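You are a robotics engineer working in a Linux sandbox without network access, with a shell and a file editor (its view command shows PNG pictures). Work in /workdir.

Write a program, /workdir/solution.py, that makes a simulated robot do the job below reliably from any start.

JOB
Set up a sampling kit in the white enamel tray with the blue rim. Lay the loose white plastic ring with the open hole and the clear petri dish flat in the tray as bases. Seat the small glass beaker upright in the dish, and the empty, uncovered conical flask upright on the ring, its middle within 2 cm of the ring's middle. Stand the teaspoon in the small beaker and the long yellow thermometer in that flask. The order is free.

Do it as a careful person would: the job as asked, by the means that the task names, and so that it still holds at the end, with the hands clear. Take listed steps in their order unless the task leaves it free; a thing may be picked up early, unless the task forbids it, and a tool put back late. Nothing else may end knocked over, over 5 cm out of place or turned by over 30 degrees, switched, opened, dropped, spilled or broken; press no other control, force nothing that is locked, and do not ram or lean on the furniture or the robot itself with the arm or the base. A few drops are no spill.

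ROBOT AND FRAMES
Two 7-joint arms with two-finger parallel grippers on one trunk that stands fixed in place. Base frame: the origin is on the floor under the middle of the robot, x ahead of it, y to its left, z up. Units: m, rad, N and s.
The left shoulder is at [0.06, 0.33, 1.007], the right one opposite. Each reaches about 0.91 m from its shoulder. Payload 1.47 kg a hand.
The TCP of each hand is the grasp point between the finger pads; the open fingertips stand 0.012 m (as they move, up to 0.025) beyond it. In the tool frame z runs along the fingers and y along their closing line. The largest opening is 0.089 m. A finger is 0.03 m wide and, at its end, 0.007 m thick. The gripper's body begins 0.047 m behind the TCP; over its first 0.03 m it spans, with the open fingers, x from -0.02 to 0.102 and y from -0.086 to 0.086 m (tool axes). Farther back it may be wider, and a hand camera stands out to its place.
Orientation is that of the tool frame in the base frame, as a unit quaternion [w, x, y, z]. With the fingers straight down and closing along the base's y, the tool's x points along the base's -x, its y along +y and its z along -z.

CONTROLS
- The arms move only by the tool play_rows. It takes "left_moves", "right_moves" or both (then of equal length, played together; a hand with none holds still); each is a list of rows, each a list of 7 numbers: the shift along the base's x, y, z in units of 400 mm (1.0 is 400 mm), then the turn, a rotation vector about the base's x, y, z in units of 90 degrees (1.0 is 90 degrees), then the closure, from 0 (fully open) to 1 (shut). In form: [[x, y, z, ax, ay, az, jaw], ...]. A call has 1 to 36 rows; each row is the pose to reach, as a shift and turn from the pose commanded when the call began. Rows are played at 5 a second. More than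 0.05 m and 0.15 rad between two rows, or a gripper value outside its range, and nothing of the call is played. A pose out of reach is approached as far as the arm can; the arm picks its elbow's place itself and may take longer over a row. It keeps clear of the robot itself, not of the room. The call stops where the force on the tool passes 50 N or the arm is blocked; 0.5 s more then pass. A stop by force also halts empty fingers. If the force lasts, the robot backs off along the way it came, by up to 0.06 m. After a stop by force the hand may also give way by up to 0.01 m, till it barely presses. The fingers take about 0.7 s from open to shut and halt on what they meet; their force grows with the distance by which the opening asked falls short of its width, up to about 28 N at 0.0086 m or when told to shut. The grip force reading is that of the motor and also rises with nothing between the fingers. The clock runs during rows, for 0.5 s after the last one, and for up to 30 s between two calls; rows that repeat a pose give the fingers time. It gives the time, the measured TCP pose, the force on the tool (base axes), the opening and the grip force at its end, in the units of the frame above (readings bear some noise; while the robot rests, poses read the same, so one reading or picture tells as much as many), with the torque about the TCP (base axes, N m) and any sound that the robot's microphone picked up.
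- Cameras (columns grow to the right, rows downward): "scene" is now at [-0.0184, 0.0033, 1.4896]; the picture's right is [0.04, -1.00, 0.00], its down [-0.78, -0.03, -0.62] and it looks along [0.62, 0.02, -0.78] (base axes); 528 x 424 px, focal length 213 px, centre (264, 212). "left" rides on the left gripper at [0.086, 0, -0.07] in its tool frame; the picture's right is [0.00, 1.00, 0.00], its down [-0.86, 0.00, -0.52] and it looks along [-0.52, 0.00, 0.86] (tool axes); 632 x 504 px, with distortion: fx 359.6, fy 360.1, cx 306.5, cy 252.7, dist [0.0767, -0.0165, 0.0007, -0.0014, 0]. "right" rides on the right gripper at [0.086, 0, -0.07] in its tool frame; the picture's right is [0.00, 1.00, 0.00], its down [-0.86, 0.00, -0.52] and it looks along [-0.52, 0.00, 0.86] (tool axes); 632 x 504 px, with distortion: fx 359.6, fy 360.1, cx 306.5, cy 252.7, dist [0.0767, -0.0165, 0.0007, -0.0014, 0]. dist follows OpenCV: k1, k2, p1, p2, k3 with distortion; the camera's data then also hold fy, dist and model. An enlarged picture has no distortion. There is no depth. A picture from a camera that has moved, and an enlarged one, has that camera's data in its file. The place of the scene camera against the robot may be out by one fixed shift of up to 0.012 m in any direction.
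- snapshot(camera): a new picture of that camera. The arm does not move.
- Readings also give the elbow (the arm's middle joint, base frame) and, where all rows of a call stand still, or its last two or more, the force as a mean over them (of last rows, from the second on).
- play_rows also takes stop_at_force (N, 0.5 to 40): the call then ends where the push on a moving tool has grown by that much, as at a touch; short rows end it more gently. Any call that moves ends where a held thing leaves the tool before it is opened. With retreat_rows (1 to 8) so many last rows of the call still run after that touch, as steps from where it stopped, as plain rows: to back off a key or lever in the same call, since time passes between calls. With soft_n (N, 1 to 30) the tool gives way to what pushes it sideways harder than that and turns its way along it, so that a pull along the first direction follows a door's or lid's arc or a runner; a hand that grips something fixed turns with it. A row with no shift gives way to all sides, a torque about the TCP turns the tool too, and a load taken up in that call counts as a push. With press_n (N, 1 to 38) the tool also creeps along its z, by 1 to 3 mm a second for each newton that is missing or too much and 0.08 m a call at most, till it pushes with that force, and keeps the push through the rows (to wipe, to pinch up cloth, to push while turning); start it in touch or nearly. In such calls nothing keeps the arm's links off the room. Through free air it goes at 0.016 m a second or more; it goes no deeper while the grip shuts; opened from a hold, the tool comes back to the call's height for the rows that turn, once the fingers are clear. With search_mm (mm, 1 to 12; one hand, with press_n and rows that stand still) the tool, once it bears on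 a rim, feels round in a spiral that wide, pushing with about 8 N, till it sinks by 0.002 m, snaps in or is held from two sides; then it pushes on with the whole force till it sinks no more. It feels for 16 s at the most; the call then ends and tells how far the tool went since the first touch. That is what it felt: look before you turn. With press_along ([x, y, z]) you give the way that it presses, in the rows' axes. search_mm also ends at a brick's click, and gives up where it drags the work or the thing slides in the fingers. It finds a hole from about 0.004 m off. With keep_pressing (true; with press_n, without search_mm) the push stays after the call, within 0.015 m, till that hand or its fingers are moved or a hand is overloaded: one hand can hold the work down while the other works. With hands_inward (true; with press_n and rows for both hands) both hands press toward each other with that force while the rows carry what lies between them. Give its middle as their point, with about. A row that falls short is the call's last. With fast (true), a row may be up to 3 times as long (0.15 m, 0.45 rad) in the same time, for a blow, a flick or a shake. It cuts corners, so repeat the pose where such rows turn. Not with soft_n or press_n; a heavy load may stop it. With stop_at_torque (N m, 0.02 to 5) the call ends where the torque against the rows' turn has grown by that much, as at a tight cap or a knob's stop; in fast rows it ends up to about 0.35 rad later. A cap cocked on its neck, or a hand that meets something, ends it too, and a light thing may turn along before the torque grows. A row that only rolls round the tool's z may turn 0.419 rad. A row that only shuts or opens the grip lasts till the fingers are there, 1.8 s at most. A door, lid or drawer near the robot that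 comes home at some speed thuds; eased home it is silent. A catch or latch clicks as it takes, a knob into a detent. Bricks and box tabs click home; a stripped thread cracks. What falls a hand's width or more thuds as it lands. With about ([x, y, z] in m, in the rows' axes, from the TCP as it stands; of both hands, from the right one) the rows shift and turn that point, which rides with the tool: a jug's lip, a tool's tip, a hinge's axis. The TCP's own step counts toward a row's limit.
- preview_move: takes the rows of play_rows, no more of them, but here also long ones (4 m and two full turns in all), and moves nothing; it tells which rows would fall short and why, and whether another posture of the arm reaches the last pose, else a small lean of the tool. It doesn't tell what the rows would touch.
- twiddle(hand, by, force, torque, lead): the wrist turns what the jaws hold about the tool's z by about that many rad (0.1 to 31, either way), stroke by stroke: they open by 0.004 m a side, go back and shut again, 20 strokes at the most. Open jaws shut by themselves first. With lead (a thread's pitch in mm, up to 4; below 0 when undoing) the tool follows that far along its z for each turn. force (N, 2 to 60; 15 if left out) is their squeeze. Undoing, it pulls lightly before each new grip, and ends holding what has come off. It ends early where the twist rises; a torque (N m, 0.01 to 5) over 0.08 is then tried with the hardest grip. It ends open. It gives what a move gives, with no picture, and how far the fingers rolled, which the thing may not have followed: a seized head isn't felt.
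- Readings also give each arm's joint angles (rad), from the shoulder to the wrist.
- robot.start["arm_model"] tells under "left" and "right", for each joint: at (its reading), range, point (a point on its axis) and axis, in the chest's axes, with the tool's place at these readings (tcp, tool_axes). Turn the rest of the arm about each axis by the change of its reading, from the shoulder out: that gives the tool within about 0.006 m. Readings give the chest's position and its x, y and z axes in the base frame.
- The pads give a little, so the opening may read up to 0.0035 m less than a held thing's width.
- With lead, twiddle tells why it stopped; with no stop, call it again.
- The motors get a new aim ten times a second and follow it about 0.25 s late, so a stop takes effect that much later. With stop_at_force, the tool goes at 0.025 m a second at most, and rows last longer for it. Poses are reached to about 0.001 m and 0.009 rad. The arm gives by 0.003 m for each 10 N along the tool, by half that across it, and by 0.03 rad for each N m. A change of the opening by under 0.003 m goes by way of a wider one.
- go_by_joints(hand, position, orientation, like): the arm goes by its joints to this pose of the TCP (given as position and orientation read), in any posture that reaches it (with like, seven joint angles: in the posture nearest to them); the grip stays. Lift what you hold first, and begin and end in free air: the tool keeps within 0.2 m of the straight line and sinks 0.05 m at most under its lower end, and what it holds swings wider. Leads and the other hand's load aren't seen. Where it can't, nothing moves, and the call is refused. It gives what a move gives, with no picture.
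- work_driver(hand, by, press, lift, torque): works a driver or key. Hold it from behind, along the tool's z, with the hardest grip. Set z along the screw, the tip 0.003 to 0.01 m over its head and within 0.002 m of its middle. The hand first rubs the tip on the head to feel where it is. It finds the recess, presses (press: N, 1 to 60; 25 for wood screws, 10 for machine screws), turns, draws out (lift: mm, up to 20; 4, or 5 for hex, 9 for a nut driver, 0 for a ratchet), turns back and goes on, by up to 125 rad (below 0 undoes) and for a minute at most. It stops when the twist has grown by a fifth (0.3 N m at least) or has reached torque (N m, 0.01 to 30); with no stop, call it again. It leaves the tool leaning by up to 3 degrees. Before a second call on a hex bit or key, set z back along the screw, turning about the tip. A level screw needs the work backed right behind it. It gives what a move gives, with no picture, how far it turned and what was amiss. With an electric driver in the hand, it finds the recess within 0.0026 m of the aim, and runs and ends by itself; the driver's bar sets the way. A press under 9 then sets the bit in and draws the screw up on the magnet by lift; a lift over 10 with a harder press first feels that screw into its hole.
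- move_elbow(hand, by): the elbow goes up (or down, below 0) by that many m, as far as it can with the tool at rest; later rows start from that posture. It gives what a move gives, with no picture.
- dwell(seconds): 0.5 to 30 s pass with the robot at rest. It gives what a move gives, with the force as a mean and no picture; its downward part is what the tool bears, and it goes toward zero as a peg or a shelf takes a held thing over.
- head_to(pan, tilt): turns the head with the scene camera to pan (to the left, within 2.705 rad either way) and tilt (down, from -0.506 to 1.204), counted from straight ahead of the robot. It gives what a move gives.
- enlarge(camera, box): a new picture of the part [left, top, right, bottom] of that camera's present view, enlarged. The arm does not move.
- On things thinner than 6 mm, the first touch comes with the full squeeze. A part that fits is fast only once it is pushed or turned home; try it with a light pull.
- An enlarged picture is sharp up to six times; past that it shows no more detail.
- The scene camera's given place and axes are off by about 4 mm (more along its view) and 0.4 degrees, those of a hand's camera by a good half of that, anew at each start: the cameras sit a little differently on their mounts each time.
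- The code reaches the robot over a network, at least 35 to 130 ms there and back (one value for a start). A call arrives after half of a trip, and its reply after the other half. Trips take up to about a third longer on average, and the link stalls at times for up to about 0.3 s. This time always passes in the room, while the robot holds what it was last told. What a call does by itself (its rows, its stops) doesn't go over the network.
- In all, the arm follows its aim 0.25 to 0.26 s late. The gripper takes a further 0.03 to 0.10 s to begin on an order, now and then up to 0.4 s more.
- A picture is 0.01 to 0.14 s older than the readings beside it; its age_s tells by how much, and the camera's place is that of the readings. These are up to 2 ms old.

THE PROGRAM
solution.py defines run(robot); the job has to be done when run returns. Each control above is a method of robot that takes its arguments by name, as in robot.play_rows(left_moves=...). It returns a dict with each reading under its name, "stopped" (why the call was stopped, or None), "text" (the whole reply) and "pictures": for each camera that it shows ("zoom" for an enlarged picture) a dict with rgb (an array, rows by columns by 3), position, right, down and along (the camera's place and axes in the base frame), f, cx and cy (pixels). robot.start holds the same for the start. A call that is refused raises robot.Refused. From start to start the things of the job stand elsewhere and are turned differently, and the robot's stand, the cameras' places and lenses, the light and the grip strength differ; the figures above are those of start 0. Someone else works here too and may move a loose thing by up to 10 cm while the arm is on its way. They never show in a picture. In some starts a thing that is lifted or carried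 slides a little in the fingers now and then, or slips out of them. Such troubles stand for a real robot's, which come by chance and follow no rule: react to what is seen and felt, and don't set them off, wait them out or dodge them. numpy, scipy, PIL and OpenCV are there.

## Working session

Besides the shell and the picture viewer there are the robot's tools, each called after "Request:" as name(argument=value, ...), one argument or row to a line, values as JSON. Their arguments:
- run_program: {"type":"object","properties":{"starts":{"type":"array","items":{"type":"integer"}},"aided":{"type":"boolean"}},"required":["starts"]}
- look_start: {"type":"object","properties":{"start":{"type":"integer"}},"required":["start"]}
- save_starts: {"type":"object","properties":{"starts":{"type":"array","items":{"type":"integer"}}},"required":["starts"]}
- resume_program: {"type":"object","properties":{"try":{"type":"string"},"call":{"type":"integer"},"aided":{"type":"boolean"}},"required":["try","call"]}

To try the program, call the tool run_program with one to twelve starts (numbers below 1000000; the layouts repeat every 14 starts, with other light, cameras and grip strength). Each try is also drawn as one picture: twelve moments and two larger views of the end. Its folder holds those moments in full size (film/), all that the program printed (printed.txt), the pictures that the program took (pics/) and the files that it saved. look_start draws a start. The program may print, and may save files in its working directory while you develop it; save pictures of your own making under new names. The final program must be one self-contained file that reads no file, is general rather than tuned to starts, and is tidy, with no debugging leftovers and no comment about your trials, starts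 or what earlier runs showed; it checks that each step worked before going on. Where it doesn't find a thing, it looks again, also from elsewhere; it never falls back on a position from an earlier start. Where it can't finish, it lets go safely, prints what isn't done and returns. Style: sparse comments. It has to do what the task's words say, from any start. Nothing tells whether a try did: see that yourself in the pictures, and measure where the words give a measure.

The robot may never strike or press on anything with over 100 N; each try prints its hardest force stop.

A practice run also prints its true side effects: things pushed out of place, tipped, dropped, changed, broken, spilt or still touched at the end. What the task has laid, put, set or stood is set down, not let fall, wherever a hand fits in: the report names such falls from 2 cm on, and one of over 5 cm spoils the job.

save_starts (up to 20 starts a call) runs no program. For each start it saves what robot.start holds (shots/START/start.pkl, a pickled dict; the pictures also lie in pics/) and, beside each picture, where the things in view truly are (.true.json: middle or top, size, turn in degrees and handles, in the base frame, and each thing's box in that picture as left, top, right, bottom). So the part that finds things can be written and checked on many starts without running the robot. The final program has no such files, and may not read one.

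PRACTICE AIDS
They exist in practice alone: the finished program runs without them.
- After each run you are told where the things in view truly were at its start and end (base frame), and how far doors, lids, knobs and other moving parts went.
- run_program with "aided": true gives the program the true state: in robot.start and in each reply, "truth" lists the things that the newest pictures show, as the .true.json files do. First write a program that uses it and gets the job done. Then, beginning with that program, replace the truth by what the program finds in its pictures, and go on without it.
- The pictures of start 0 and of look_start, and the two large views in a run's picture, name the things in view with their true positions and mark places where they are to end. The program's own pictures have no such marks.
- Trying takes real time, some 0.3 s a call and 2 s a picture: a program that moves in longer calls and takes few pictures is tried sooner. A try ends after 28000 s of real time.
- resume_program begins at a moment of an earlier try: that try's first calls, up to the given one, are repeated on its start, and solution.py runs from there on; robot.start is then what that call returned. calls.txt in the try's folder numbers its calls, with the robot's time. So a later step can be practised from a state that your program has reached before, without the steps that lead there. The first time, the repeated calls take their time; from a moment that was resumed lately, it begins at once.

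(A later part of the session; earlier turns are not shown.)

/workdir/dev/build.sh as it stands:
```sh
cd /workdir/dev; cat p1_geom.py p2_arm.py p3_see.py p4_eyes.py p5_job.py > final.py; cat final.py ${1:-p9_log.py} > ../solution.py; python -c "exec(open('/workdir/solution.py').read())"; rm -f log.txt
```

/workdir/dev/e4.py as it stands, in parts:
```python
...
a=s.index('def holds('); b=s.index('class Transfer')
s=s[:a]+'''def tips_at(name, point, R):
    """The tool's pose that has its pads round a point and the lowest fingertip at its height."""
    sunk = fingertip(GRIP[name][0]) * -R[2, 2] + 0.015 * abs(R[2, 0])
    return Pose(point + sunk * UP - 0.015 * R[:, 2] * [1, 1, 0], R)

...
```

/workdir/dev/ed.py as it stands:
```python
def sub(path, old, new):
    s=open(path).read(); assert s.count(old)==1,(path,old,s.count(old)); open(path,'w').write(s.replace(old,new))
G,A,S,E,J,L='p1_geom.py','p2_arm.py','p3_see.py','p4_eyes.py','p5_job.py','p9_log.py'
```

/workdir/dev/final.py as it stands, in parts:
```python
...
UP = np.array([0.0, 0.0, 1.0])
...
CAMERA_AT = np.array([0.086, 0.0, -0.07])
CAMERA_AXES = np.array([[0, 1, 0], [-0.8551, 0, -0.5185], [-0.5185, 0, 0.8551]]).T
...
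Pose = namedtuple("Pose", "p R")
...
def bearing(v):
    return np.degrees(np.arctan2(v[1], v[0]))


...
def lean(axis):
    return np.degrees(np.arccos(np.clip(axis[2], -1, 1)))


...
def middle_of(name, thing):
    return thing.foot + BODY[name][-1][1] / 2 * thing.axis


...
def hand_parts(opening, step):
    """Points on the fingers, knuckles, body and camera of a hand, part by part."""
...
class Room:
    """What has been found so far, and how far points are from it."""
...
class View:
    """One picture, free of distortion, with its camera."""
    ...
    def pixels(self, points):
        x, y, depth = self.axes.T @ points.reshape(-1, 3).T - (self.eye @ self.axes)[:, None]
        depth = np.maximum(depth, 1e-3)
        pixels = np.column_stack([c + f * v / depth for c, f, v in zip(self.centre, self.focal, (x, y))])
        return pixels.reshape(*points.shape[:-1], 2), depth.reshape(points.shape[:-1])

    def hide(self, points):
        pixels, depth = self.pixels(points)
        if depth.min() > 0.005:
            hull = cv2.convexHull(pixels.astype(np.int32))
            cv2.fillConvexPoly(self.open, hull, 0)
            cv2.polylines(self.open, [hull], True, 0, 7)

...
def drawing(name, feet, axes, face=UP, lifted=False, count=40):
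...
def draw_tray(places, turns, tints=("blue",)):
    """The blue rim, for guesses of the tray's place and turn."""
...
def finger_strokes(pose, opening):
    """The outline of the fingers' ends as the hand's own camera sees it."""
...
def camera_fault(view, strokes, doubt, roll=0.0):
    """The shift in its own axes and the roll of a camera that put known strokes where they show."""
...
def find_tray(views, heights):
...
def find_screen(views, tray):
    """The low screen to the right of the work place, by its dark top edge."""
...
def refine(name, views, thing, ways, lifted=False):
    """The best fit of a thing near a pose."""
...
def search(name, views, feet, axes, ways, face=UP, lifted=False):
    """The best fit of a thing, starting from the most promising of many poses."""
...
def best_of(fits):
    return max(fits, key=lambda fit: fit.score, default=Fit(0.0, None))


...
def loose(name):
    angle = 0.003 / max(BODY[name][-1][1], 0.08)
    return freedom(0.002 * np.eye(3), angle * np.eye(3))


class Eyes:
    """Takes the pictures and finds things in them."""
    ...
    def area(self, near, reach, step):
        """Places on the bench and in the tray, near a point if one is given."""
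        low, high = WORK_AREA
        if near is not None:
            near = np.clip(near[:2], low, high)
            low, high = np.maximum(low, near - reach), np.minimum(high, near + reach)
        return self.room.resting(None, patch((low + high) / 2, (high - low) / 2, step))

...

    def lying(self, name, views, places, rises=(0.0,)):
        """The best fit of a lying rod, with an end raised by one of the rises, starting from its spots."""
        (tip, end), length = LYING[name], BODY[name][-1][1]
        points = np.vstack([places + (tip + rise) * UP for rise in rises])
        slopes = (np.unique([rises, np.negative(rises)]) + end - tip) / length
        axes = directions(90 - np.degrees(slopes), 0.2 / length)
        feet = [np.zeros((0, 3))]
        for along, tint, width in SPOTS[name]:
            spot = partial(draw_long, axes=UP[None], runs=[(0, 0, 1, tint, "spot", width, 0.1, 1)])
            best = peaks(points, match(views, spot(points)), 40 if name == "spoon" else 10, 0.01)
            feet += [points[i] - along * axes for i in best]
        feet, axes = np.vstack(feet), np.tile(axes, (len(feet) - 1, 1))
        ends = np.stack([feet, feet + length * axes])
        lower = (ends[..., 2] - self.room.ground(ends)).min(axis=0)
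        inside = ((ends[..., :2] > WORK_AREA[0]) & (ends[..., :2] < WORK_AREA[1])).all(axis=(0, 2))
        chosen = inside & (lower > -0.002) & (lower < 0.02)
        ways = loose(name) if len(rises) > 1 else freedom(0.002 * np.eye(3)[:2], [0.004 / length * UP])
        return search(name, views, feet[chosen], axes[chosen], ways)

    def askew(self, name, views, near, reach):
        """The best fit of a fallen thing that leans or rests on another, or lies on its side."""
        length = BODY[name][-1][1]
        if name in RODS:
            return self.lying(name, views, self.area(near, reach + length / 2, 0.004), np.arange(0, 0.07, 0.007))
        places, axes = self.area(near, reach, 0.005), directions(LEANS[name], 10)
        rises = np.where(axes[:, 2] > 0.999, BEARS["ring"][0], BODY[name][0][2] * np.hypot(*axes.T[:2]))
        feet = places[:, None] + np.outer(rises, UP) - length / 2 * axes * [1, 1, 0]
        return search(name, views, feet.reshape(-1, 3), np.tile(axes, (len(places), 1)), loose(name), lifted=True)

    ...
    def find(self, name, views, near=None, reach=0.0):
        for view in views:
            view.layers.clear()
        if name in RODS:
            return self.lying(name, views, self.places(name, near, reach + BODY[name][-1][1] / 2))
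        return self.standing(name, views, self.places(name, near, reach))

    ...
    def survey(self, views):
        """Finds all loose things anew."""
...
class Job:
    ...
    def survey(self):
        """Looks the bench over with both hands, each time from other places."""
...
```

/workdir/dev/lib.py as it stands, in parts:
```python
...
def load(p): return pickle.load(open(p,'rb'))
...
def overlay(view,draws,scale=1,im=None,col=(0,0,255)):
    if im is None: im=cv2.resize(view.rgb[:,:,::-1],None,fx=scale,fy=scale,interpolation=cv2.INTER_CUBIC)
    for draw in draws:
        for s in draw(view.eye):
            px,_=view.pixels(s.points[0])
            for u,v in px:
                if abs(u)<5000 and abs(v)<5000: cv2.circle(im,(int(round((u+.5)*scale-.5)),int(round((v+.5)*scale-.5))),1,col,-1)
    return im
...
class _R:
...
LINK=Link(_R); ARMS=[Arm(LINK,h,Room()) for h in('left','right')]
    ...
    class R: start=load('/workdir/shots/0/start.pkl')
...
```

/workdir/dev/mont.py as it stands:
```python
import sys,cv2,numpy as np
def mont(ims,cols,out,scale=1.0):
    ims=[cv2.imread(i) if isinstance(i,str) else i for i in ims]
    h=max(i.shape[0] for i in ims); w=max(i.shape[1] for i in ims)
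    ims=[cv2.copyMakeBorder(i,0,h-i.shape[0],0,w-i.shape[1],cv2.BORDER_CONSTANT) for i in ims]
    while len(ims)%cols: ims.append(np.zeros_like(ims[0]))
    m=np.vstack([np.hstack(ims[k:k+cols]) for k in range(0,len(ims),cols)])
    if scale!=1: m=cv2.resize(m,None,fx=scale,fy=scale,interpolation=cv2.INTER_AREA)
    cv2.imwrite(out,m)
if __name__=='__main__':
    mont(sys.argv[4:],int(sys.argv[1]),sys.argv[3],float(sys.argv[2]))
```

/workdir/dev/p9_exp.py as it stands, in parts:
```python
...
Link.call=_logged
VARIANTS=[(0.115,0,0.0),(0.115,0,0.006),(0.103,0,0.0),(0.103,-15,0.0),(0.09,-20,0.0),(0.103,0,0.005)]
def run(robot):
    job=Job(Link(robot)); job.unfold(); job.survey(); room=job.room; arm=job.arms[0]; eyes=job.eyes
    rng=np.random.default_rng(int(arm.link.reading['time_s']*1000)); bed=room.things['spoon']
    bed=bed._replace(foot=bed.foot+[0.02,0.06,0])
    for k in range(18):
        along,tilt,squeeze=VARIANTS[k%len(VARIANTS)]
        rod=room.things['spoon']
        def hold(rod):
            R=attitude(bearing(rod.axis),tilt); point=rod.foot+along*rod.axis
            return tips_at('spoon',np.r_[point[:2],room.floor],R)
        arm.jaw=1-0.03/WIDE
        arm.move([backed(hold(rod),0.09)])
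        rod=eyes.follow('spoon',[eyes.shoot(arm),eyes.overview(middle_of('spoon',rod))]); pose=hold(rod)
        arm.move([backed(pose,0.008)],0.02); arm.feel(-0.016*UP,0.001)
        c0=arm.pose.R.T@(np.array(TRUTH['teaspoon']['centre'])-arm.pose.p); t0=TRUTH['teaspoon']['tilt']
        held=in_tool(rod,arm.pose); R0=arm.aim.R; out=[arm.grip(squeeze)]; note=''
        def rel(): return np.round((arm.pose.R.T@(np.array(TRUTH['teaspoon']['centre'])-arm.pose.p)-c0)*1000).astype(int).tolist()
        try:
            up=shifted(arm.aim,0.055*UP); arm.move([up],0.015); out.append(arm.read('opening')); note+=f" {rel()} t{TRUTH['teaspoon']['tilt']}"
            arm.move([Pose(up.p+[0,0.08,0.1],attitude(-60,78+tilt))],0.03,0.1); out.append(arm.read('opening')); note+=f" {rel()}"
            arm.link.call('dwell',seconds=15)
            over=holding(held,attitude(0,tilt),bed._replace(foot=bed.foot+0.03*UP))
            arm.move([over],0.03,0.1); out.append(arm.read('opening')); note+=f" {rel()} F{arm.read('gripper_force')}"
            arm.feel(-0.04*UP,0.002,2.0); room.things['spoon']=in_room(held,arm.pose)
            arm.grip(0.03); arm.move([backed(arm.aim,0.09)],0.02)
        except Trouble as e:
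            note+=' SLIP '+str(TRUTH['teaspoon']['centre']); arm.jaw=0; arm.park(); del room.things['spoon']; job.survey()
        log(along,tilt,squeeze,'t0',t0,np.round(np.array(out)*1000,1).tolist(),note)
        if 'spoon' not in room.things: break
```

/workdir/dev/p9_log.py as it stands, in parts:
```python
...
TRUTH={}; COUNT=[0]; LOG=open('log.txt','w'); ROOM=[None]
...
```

```bash
cd /workdir; ls runs/017_start28 runs/017_start28/pics runs/017_start42/pics | head -80; cat runs/017_start28/printed.txt | tail -5; cat runs/017_start42/printed.txt | tail -12; cat dev/lib.py; cat dev/vp.py
```

```text
runs/017_start28:
calls.txt
film
film.png
log.txt
pics
printed.txt
solution.py

runs/017_start28/pics:
000_left.json
000_left.png
000_right.json
000_right.png
000_scene.json
000_scene.png
006_left.json
006_left.png
009_left.json
009_left.png
014_right.json
014_right.png
016_right.json
016_right.png
021_scene.json
021_scene.png
022_zoom.json
022_zoom.png
023_zoom.json
023_zoom.png
026_left.json
026_left.png
027_zoom.json
027_zoom.png
043_left.json
043_left.png
044_zoom.json
044_zoom.png
054_left.json
054_left.png
057_left.json
057_left.png
060_right.json
060_right.png
063_right.json
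063_right.png
065_zoom.json
065_zoom.png

runs/017_start42/pics:
000_left.json
000_left.png
000_right.json
000_right.png
000_scene.json
000_scene.png
007_left.json
007_left.png
010_left.json
010_left.png
014_right.json
014_right.png
016_right.json
016_right.png
021_scene.json
021_scene.png
022_zoom.json
022_zoom.png
023_zoom.json
023_zoom.png
026_left.json
026_left.png
027_zoom.json
027_zoom.png
043_left.json
043_left.png
044_zoom.json
044_zoom.png
055_left.json
055_left.png
Traceback (most recent call last):
  File "solution.py", line 1636, in run
    rod=eyes.follow('spoon',[eyes.shoot(arm),eyes.overview(middle_of('spoon',rod))]); pose=hold(rod)
  File "solution.py", line 1151, in follow
    raise Trouble(f"the {name} is out of sight")
<run_path>.Trouble: the spoon is out of sight
import pickle,json,time,glob,sys
for _f in ('p1_geom.py','p2_arm.py','p3_see.py','p4_eyes.py'): exec(open('/workdir/dev/'+_f).read())
from mont import mont
np.set_printoptions(precision=4,suppress=True,linewidth=170)
def load(p): return pickle.load(open(p,'rb'))
def pose_of(read,h):
    w,x,y,z=read[h+'_orientation']; return Pose(np.array(read[h+'_position']),Rotation.from_quat([x,y,z,w]).as_matrix())
def overlay(view,draws,scale=1,im=None,col=(0,0,255)):
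    if im is None: im=cv2.resize(view.rgb[:,:,::-1],None,fx=scale,fy=scale,interpolation=cv2.INTER_CUBIC)
    for draw in draws:
        for s in draw(view.eye):
            px,_=view.pixels(s.points[0])
            for u,v in px:
                if abs(u)<5000 and abs(v)<5000: cv2.circle(im,(int(round((u+.5)*scale-.5)),int(round((v+.5)*scale-.5))),1,col,-1)
    return im
NAMES={'ring':'bath ring','dish':'petri dish','beaker':'small beaker','flask':'conical flask','spoon':'teaspoon','thermometer':'lab thermometer','large beaker':'large beaker','eyewash':'eyewash dust cap'}
import os
_src=open('/workdir/dev/p4_true.py').read(); exec(_src[_src.index('def true_thing'):_src.index('class Eyes')])
def shot(f):
    d=load(f); d['pic']['rgb']=cv2.imdecode(d['pic']['rgb'],1); d['file']=f; return d
def mounts(run):
    c=run+'/fault.cache'
    if not os.path.exists(c):
        ds=[shot(f) for f in sorted(glob.glob(run+'/[0-9]*.pkl'))[:9]]; out={}
        for h in('left','right'):
            out[h]=np.mean([camera_fault(View(d['pic']),finger_strokes(pose_of(d['read'],h),d['read'][h+'_opening']),0.003) for d in ds if d['side']==h and d['read'][h+'_opening']>0.085][:3],0)
        z=[shot(f'{run}/{int(l.split()[0]):03d}.pkl') for l in open(run+'/log.txt') if ' enlarge ' in l and 'survey' in l]; z=sorted(z[::-1],key=lambda d:round(d['pic']['f'],-2))[:1]
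        if z:
            t=z[0]['truth']['enamel tray']
            out['scene']=camera_fault(View(z[0]['pic']),draw_tray(np.r_[(t.get('centre') or t['top'])[:2],0.85][None],[0],('blue','dark'))(None),0.01,0.003)
        pickle.dump(out,open(c,'wb'))
    return load(c)
def view_of(d):
    v=View(d['pic'],mounts(os.path.dirname(d['file'])).get(d['side'],(0,0,0,0)))
    LINK.reading.update(d['read'])
    for arm in ARMS:
        for part in arm.outline(): v.hide(part)
    return v
def true_room(T):
    room=Room(); room.bench=0.85
    t=T['enamel tray']; room.tray=Pose(np.r_[(t.get('centre') or t['top'])[:2],0.85],np.eye(3))
    e=np.r_[T['eyewash dust cap']['centre'][:2],0.85]
    room.screen=Pose(np.array([0.6,e[1]-0.155+0.003,0.85]),np.eye(3))
    room.things['eyewash']=Thing(e,UP); room.things['eyewash lever']=Thing(e+[-0.02,0.035,0],UP)
    room.things['large beaker']=Thing(room.tray.p+[0.249,-0.152,0],UP)
    for n,k in NAMES.items():
        if k in T and n in ORDER: room.things[n]=true_thing(n,T[k])
    return room
def err(name,thing,T):
    return (middle_of(name,thing)-T[NAMES[name]]['centre'])*1000
def index(pattern):
    out=[]
    for run in sorted(glob.glob('/workdir/runs/'+pattern)):
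        for l in open(run+'/log.txt'):
            w=l.split('|')[0].split()
            if len(w)>3 and w[2] in('snapshot','enlarge'): out.append((f'{run}/{int(w[0]):03d}.pkl',' '.join(w[4:])))
    return out

def logged_room(d):
    room=Room(); room.bench,t,sc=d['room']; room.tray=t and Pose(*t); room.screen=sc and Pose(*sc); room.things={k:Thing(*v) for k,v in d['things'].items()}; return room
def mm(v): return '['+' '.join('%.0f'%x for x in v)+']'

class _R:
    Refused=KeyError; start=load('/workdir/shots/0/start.pkl')
LINK=Link(_R); ARMS=[Arm(LINK,h,Room()) for h in('left','right')]
exec(open('/workdir/dev/p5_job.py').read())
def setup(f):
    d=shot('/workdir/runs/'+f+'.pkl'); room=logged_room(d)
    class R: start=load('/workdir/shots/0/start.pkl')
    job=Job(Link(R)); job.room.__dict__.update(room.__dict__); job.arms[0].link.reading.update(d['read'])
    for a in job.arms: a.aim=a.pose
    return job,d
import sys,glob,pickle,cv2,numpy as np
from mont import mont
# vp.py run scale cols tagword...
run=glob.glob('/workdir/runs/'+sys.argv[1])[0]; ims=[]
for f in sorted(glob.glob(run+'/[0-9]*.pkl')):
    d=pickle.load(open(f,'rb'))
    if any(w in d['tag'] or w==f[-7:-4] for w in sys.argv[4:]):
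        im=cv2.imdecode(d['pic']['rgb'],1)[:,:,::-1].copy()
        cv2.putText(im,f[-7:-4]+' '+d['side'][0]+' '+d['tag'],(5,20),0,0.6,(0,0,255),2); ims.append(im)
mont(ims,int(sys.argv[3]),'/workdir/pics/a.png',float(sys.argv[2]))
```

```bash
cd /workdir/dev; export OMP_NUM_THREADS=1; python -c "
from mont import mont
import cv2
fs=['017_start28/pics/054_left','017_start28/pics/057_left','017_start28/pics/063_right','017_start28/pics/065_zoom','017_start42/pics/055_left','017_start42/pics/044_zoom']
ims=[cv2.resize(cv2.imread('/workdir/runs/'+f+'.png')[:,:,::-1],(632,504)) for f in fs]
mont(ims,3,'/workdir/pics/a.png',0.9)
"; ls /workdir/runs/017_start42/pics | tail -14; cat /workdir/runs/017_start28/pics/065_zoom.json
```

```text
055_left.json
055_left.png
058_left.json
058_left.png
061_right.json
061_right.png
064_right.json
064_right.png
066_zoom.json
066_zoom.png
069_left.json
069_left.png
070_zoom.json
070_zoom.png
{"position": [-0.0221, 0.0413, 1.4984], "right": [0.459, -0.8884, 0.0], "down": [-0.6371, -0.3292, -0.6969], "along": [0.6192, 0.3199, -0.7172], "f": 757.8, "cx": 221.0, "cy": 219.6, "age_s": 0.104}
```

View /workdir/pics/a.png

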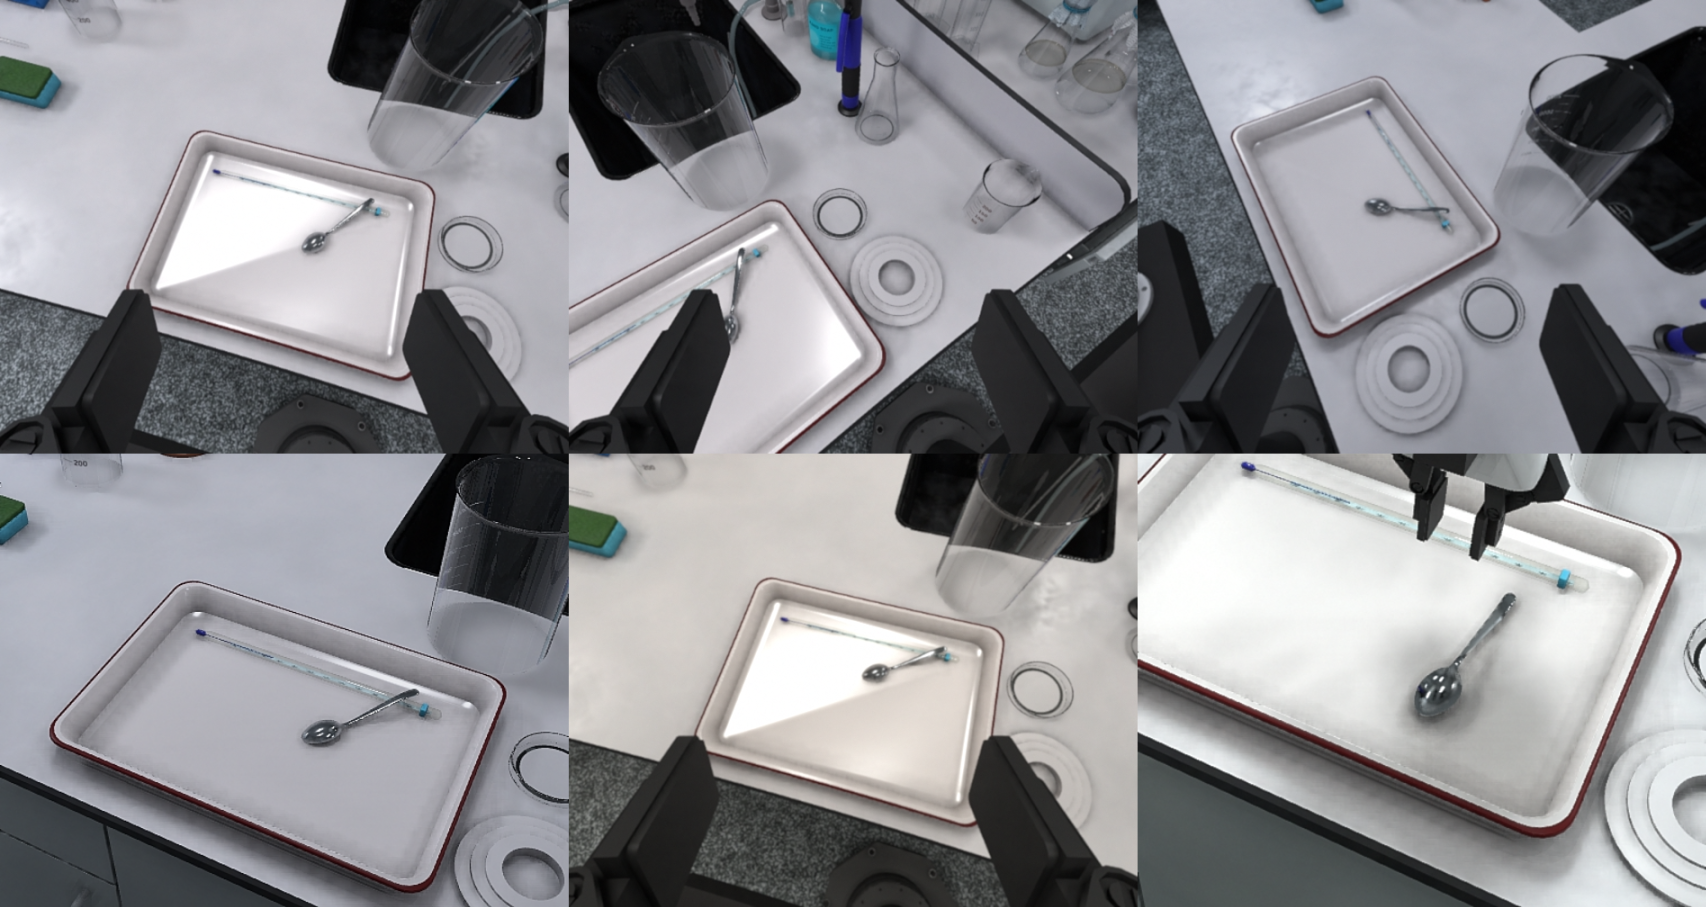

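```bash
cd /workdir/dev; export OMP_NUM_THREADS=1; cat > t47.py <<'E'
from lib import *
def pic(f):
    d=json.load(open(f+'.json')); d['rgb']=cv2.imread(f+'.png')[:,:,::-1].copy(); return d
for run,ids in (('017_start28',['054_left','057_left','060_right','063_right','065_zoom']),('017_start42',['055_left','058_left','061_right','064_right','066_zoom'])):
    views=[View(pic(f'/workdir/runs/{run}/pics/{i}')) for i in ids]
    room=Room(); sc,tray=find_tray(views,[0.85]); room.tray=Pose(np.r_[tray.p[:2],0.85],tray.R); room.screen=find_screen(views,tray)
    eyes=Eyes(LINK,room,ARMS)
    t=time.time(); f=eyes.find('spoon',views); print(run,'find',round(f.score,2),middle_of('spoon',f.thing),lean(f.thing.axis))
    f=eyes.askew('spoon',views,np.array([0.5,0.25,0.9]),0.13); print('askew',round(f.score,2),middle_of('spoon',f.thing),lean(f.thing.axis),time.time()-t)
E
python t47.py
```

```text
017_start28 find 0.28 [0.5428 0.1891 0.8608] 91.63702227180237
askew 0.33 [0.5394 0.1894 0.8671] 72.49892462471918 10.722043991088867
017_start42 find 0.22 [0.5623 0.1938 0.8608] 91.63702227180237
askew 0.28 [0.5554 0.1934 0.8777] 89.8386638029003 10.992472648620605
```

```bash
cd /workdir/dev; export OMP_NUM_THREADS=1; cat > t47.py <<'E'
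from lib import *
def pic(f):
    d=json.load(open(f+'.json')); d['rgb']=cv2.imread(f+'.png')[:,:,::-1].copy(); return d
def tool(p):
    A=np.column_stack([p[k] for k in('right','down','along')]); R=A@CAMERA_AXES.T; return Pose(np.array(p['position'])-R@CAMERA_AT,R)
ims=[]
for run,ids in (('017_start28',['054_left','057_left','060_right','063_right','065_zoom']),('017_start42',['055_left','058_left','061_right','064_right','066_zoom'])):
    ps=[pic(f'/workdir/runs/{run}/pics/{i}') for i in ids]
    fl={h:np.mean([camera_fault(View(p),finger_strokes(tool(p),0.0888),0.003) for p,i in zip(ps,ids) if h in i],0) for h in('left','right')}
    views=[View(p,fl[i[4:]]) for p,i in zip(ps[:4],ids)]
    for v,p in zip(views,ps):
        T=tool(p)
        for part in hand_parts(0.0888,1): v.hide(T.p+part@T.R.T)
    room=Room(); sc,tray=find_tray(views,[0.85]); room.tray=Pose(np.r_[tray.p[:2],0.85],tray.R); room.screen=find_screen(views,tray)
    rim=draw_tray(room.tray.p[None],[np.radians(bearing(tray.R[:,0]))],("blue","dark"))(None)
    views.append(View(ps[4],camera_fault(View(ps[4]),rim,0.01,0.003)))
    eyes=Eyes(LINK,room,ARMS)
    t=time.time(); f=eyes.find('spoon',views); print(run,'find',round(f.score,2),middle_of('spoon',f.thing),lean(f.thing.axis))
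    g=eyes.askew('spoon',views,np.array([0.5,0.25,0.9]),0.13); print('askew',round(g.score,2),middle_of('spoon',g.thing),lean(g.thing.axis),time.time()-t)
    h=refine('spoon',views,f.thing,loose('spoon')*1.5); print('loose',round(h.score,2),middle_of('spoon',h.thing),lean(h.thing.axis))
    for v in (views[0],views[1],views[3],views[4]):
        im=overlay(v,[drawing('spoon',g.thing.foot[None],g.thing.axis[None])],4); c=(v.pixels(middle_of('spoon',g.thing))[0]*4).astype(int)
        ims.append(im[c[1]-220:c[1]+220,c[0]-260:c[0]+260,::-1])
mont(ims,4,'/workdir/pics/a.png',0.8)
E
python t47.py
```

```text
017_start28 find 0.3 [0.5556 0.181  0.8608] 91.63702227180237
askew 0.35 [0.547  0.1882 0.8632] 76.10363581225872 10.911516904830933
loose 0.31 [0.5529 0.1809 0.8641] 90.32565581338669
017_start42 find 0.37 [0.5653 0.1867 0.8608] 91.63702227180237
askew 0.44 [0.5594 0.1926 0.8635] 75.35491953990498 11.040246725082397
loose 0.38 [0.565  0.1865 0.8614] 94.02946053895424
```

View /workdir/pics/a.png

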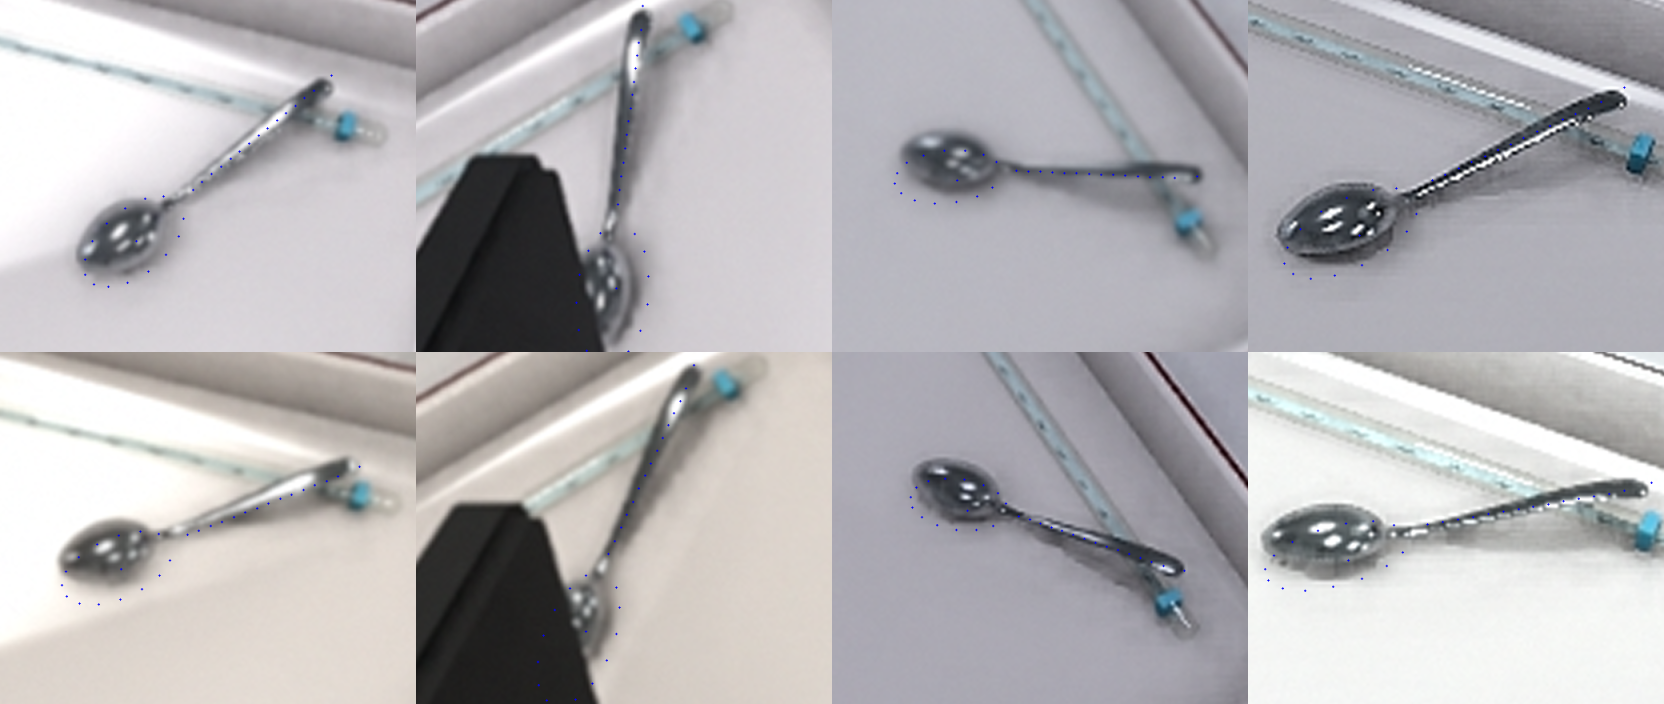

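```bash
cd /workdir/dev; export OMP_NUM_THREADS=1; python - <<'E'
from ed import *
sub(E,'def lying(self, name, views, places, rises=(0.0,)):','def lying(self, name, views, places, rises=(0.0,), face=UP):')
sub(E,'return search(name, views, feet[chosen], axes[chosen], ways)','return search(name, views, feet[chosen], axes[chosen], ways, face)')
sub(E,'''            return self.lying(name, views, self.area(near, reach + length / 2, 0.004), np.arange(0, 0.07, 0.007))
''','''            places, rises = self.area(near, reach + length / 2, 0.004), np.arange(0, 0.07, 0.007)
            faces = (UP, -UP) if name == "spoon" else (UP,)
            return best_of(self.lying(name, views, places, rises, face) for face in faces)
''')
sub(E,'"""The best fit of a fallen thing that leans or rests on another, or lies on its side."""','"""The best fit of a fallen thing that leans, rests on another or has turned over."""')
E
sed -i "s/print('askew',round(g.score,2)/print('askew',g.thing.face,g.thing.foot,round(g.score,2)/; s/g.thing.axis\[None\])\]/g.thing.axis[None],g.thing.face)]/" t47.py; python t47.py
```

```text
017_start28 find 0.3 [0.5556 0.181  0.8608] 91.63702227180237
askew [-0. -0. -1.] [0.4908 0.2318 0.8618] 0.43 [0.5464 0.1898 0.8684] 84.59689615129079 18.935805082321167
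loose 0.31 [0.5529 0.1809 0.8641] 90.32565581338669
017_start42 find 0.37 [0.5653 0.1867 0.8608] 91.63702227180237
askew [-0. -0. -1.] [0.5217 0.2538 0.8619] 0.53 [0.5596 0.1954 0.8688] 84.32941223678691 16.73724889755249
loose 0.38 [0.565  0.1865 0.8614] 94.02946053895424
```

View /workdir/pics/a.png

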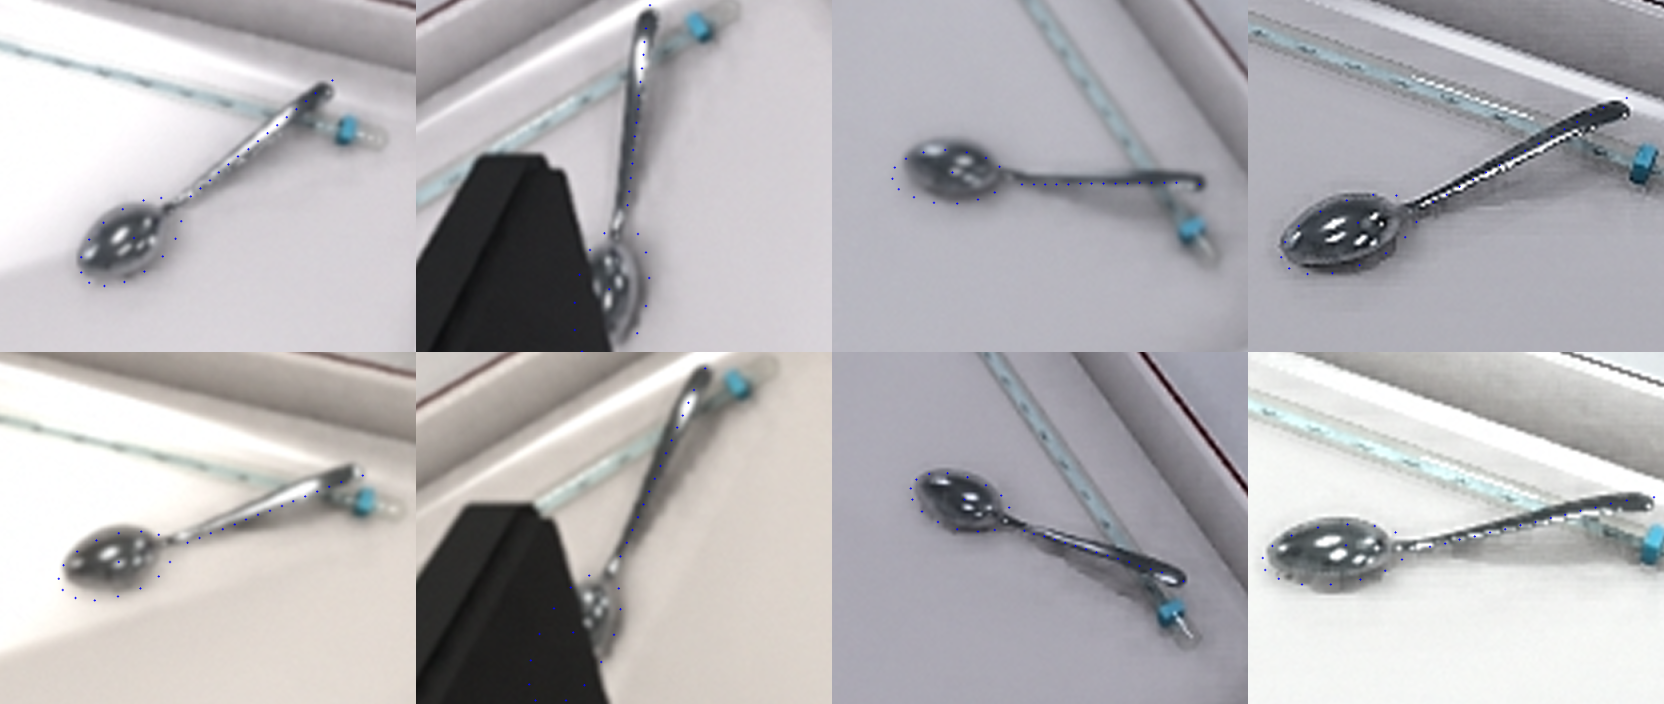

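```bash
cd /workdir/dev; export OMP_NUM_THREADS=1; python - <<'E'
from ed import *
sub('p9_exp.py',"VARIANTS=[(0.115,0,0.0),(0.115,0,0.006),(0.103,0,0.0),(0.103,-15,0.0),(0.09,-20,0.0),(0.103,0,0.005)]","VARIANTS=[(0.103,0,0.0),(0.09,-25,0.0),(0.095,-20,0.0),(0.095,0,0.0),(0.099,-20,0.0)]")
sub('p9_exp.py',"range(18)","range(20)")
sub('p9_exp.py',"del room.things['spoon']; job.survey()","del room.things['spoon']; eyes.fallen['spoon']=(np.array(TRUTH['teaspoon']['centre']),0.1); job.survey(); eyes.fallen.clear()")
sub('p9_exp.py',"if 'spoon' not in room.things: break","if 'spoon' not in room.things or room.things['spoon'].face[2]<0: break")
E
sh build.sh p9_exp.py
```

```text
(no output)
```

Request:
run_program(
  starts=[28,42,9,33],
  aided=true,
)

```text
start 28: the program ran to its end; ended at 945 s after 284 calls; force stops 0; side effects: none; picture: runs/018_start28/film.png
truly, at the start (base frame, m): bath ring middle [0.44, -0.015, 0.856], turned 180.0 degrees; enamel tray top [0.501, 0.26, 0.853], turned 180.0 degrees; petri dish middle [0.575, -0.007, 0.857], turned -166.0 degrees; small beaker middle [0.444, -0.201, 0.898], turned 83.0 degrees; conical flask middle [0.688, -0.168, 0.922], turned -115.0 degrees; teaspoon middle [0.448, 0.14, 0.861], turned 180.0 degrees; lab thermometer middle [0.59, 0.265, 0.859], turned -90.0 degrees; enamel tray middle [0.501, 0.26, 0.868], turned 180.0 degrees
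truly, at the end (base frame, m): bath ring middle [0.44, -0.015, 0.856], turned 180.0 degrees; enamel tray top [0.501, 0.26, 0.853], turned 180.0 degrees; petri dish middle [0.575, -0.007, 0.857], turned -166.0 degrees; small beaker middle [0.444, -0.201, 0.898], turned 83.0 degrees; conical flask middle [0.688, -0.168, 0.922], turned -115.0 degrees; teaspoon middle [0.469, 0.183, 0.861], turned -165.0 degrees; lab thermometer middle [0.59, 0.265, 0.86], turned -90.0 degrees; enamel tray middle [0.501, 0.26, 0.868], turned 180.0 degrees; paper cover middle [0.404, -0.604, 1.013], turned -177.0 degrees; large beaker middle [0.75, 0.108, 0.95], turned -168.0 degrees; paper cover middle [0.524, -0.525, 1.009], turned -157.0 degrees; paper cover middle [0.521, -0.655, 1.009], turned -156.0 degrees; large wort flask middle [0.404, -0.604, 0.938], turned -177.0 degrees; large water flask middle [0.524, -0.525, 0.938], turned -157.0 degrees; paper cover middle [0.627, -0.525, 0.98], turned -177.0 degrees; paper cover middle [0.522, -0.77, 1.01], turned -177.0 degrees
truly, parts that move: eyewash dust cap turns from 0 (shut) to 110 (open) degrees: -0 at the start, -0 to -0 on the way, -0 at the end; eyewash lever turns from 0 (shut) to 16 (open) degrees: 0 at the start, 0 to 0 on the way, 0 at the end

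start 42: the program crashed; ended at 726 s after 213 calls; force stops 0; side effects: none; picture: runs/018_start42/film.png
truly, at the start (base frame, m): bath ring middle [0.44, -0.015, 0.856], turned 180.0 degrees; enamel tray top [0.501, 0.26, 0.853], turned 180.0 degrees; petri dish middle [0.575, -0.007, 0.857], turned -166.0 degrees; small beaker middle [0.444, -0.201, 0.898], turned 83.0 degrees; conical flask middle [0.688, -0.168, 0.922], turned -115.0 degrees; teaspoon middle [0.448, 0.14, 0.861], turned 180.0 degrees; lab thermometer middle [0.59, 0.265, 0.859], turned -90.0 degrees; eyewash dust cap middle [0.757, -0.155, 1.102], turned to -0.0 degrees (shut 0.0, open 110.0)
truly, at the end (base frame, m): bath ring middle [0.44, -0.015, 0.856], turned 180.0 degrees; enamel tray top [0.501, 0.26, 0.853], turned 180.0 degrees; petri dish middle [0.575, -0.007, 0.857], turned -166.0 degrees; small beaker middle [0.444, -0.201, 0.898], turned 83.0 degrees; conical flask middle [0.688, -0.168, 0.922], turned -115.0 degrees; teaspoon middle [0.471, 0.185, 0.861], turned -161.0 degrees; lab thermometer middle [0.59, 0.265, 0.86], turned -90.0 degrees; enamel tray middle [0.501, 0.26, 0.868], turned 180.0 degrees; paper cover middle [0.404, -0.604, 1.013], turned -177.0 degrees; large beaker middle [0.75, 0.108, 0.95], turned -168.0 degrees; paper cover middle [0.524, -0.525, 1.009], turned -157.0 degrees; paper cover middle [0.521, -0.655, 1.009], turned -156.0 degrees; large wort flask middle [0.404, -0.604, 0.938], turned -177.0 degrees; large water flask middle [0.524, -0.525, 0.938], turned -157.0 degrees; paper cover middle [0.627, -0.525, 0.98], turned -177.0 degrees; paper cover middle [0.522, -0.77, 1.01], turned -177.0 degrees
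truly, parts that move: eyewash dust cap turns from 0 (shut) to 110 (open) degrees: -0 at the start, -0 to -0 on the way, -0 at the end; eyewash lever turns from 0 (shut) to 16 (open) degrees: 0 at the start, 0 to 0 on the way, 0 at the end
Traceback (most recent call last):
  File "solution.py", line 1638, in run
    rod=eyes.follow('spoon',[eyes.shoot(arm),eyes.overview(middle_of('spoon',rod))]); pose=hold(rod)
  File "solution.py", line 1153, in follow
    raise Trouble(f"the {name} is out of sight")
<run_path>.Trouble: the spoon is out of sight

start 9: the program ran to its end; ended at 966 s after 277 calls; force stops 0; side effects: none; picture: runs/018_start9/film.png
truly, at the start (base frame, m): bath ring middle [0.468, 0.003, 0.856], turned -1.0 degrees; enamel tray top [0.551, 0.292, 0.853], turned 180.0 degrees; petri dish middle [0.631, 0.021, 0.857], turned 104.0 degrees; small beaker middle [0.446, -0.217, 0.898], turned 65.0 degrees; conical flask middle [0.607, -0.13, 0.922], turned -5.0 degrees; teaspoon middle [0.498, 0.172, 0.861], turned 180.0 degrees; lab thermometer middle [0.64, 0.297, 0.859], turned -90.0 degrees
truly, at the end (base frame, m): bath ring middle [0.468, 0.003, 0.856], turned -1.0 degrees; enamel tray top [0.551, 0.292, 0.853], turned 180.0 degrees; petri dish middle [0.631, 0.021, 0.857], turned 104.0 degrees; small beaker middle [0.446, -0.217, 0.898], turned 65.0 degrees; conical flask middle [0.607, -0.13, 0.922], turned -5.0 degrees; teaspoon middle [0.517, 0.232, 0.861], turned -180.0 degrees; lab thermometer middle [0.64, 0.297, 0.86], turned -90.0 degrees; enamel tray middle [0.551, 0.292, 0.868], turned 180.0 degrees; paper cover middle [0.454, -0.554, 1.013], turned -177.0 degrees; large beaker middle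 [0.8, 0.14, 0.95], turned -168.0 degrees; paper cover middle [0.574, -0.475, 1.009], turned -157.0 degrees; paper cover middle [0.571, -0.605, 1.009], turned -156.0 degrees; large wort flask middle [0.454, -0.554, 0.938], turned -177.0 degrees; paper cover middle [0.572, -0.72, 1.01], turned -177.0 degrees; large water flask middle [0.574, -0.475, 0.938], turned -157.0 degrees; eyewash lever middle [0.788, -0.074, 1.002], turned to 0.0 degrees (shut 0.0, open 16.0)
truly, parts that move: eyewash dust cap turns from 0 (shut) to 110 (open) degrees: -0 at the start, -0 to -0 on the way, -0 at the end; eyewash lever turns from 0 (shut) to 16 (open) degrees: 0 at the start, 0 to 0 on the way, 0 at the end

start 33: the program ran to its end; ended at 941 s after 276 calls; force stops 0; side effects: none; picture: runs/018_start33/film.png
truly, at the start (base frame, m): bath ring middle [0.451, -0.06, 0.856], turned 180.0 degrees; enamel tray top [0.512, 0.215, 0.853], turned 180.0 degrees; petri dish middle [0.611, -0.06, 0.857], turned 180.0 degrees; small beaker middle [0.509, -0.218, 0.898], turned -56.0 degrees; conical flask middle [0.695, -0.178, 0.922], turned -102.0 degrees; teaspoon middle [0.459, 0.095, 0.861], turned 180.0 degrees; lab thermometer middle [0.601, 0.22, 0.859], turned -90.0 degrees
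truly, at the end (base frame, m): bath ring middle [0.451, -0.06, 0.856], turned 180.0 degrees; enamel tray top [0.512, 0.215, 0.853], turned 180.0 degrees; petri dish middle [0.611, -0.06, 0.857], turned 180.0 degrees; small beaker middle [0.509, -0.218, 0.898], turned -56.0 degrees; conical flask middle [0.695, -0.178, 0.922], turned -102.0 degrees; teaspoon middle [0.478, 0.155, 0.861], turned 179.0 degrees; lab thermometer middle [0.601, 0.22, 0.86], turned -90.0 degrees; enamel tray middle [0.512, 0.215, 0.868], turned 180.0 degrees; paper cover middle [0.454, -0.554, 1.013], turned -177.0 degrees; large beaker middle [0.761, 0.063, 0.95], turned -168.0 degrees; paper cover middle [0.574, -0.475, 1.009], turned -157.0 degrees; paper cover middle [0.571, -0.605, 1.009], turned -156.0 degrees; large wort flask middle [0.454, -0.554, 0.938], turned -177.0 degrees; eyewash lever middle [0.788, -0.074, 1.002], turned to 0.0 degrees (shut 0.0, open 16.0); paper cover middle [0.572, -0.72, 1.01], turned -177.0 degrees; large water flask middle [0.574, -0.475, 0.938], turned -157.0 degrees
truly, parts that move: eyewash dust cap turns from 0 (shut) to 110 (open) degrees: -0 at the start, -0 to -0 on the way, -0 at the end; eyewash lever turns from 0 (shut) to 16 (open) degrees: 0 at the start, 0 to 0 on the way, 0 at the end
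```

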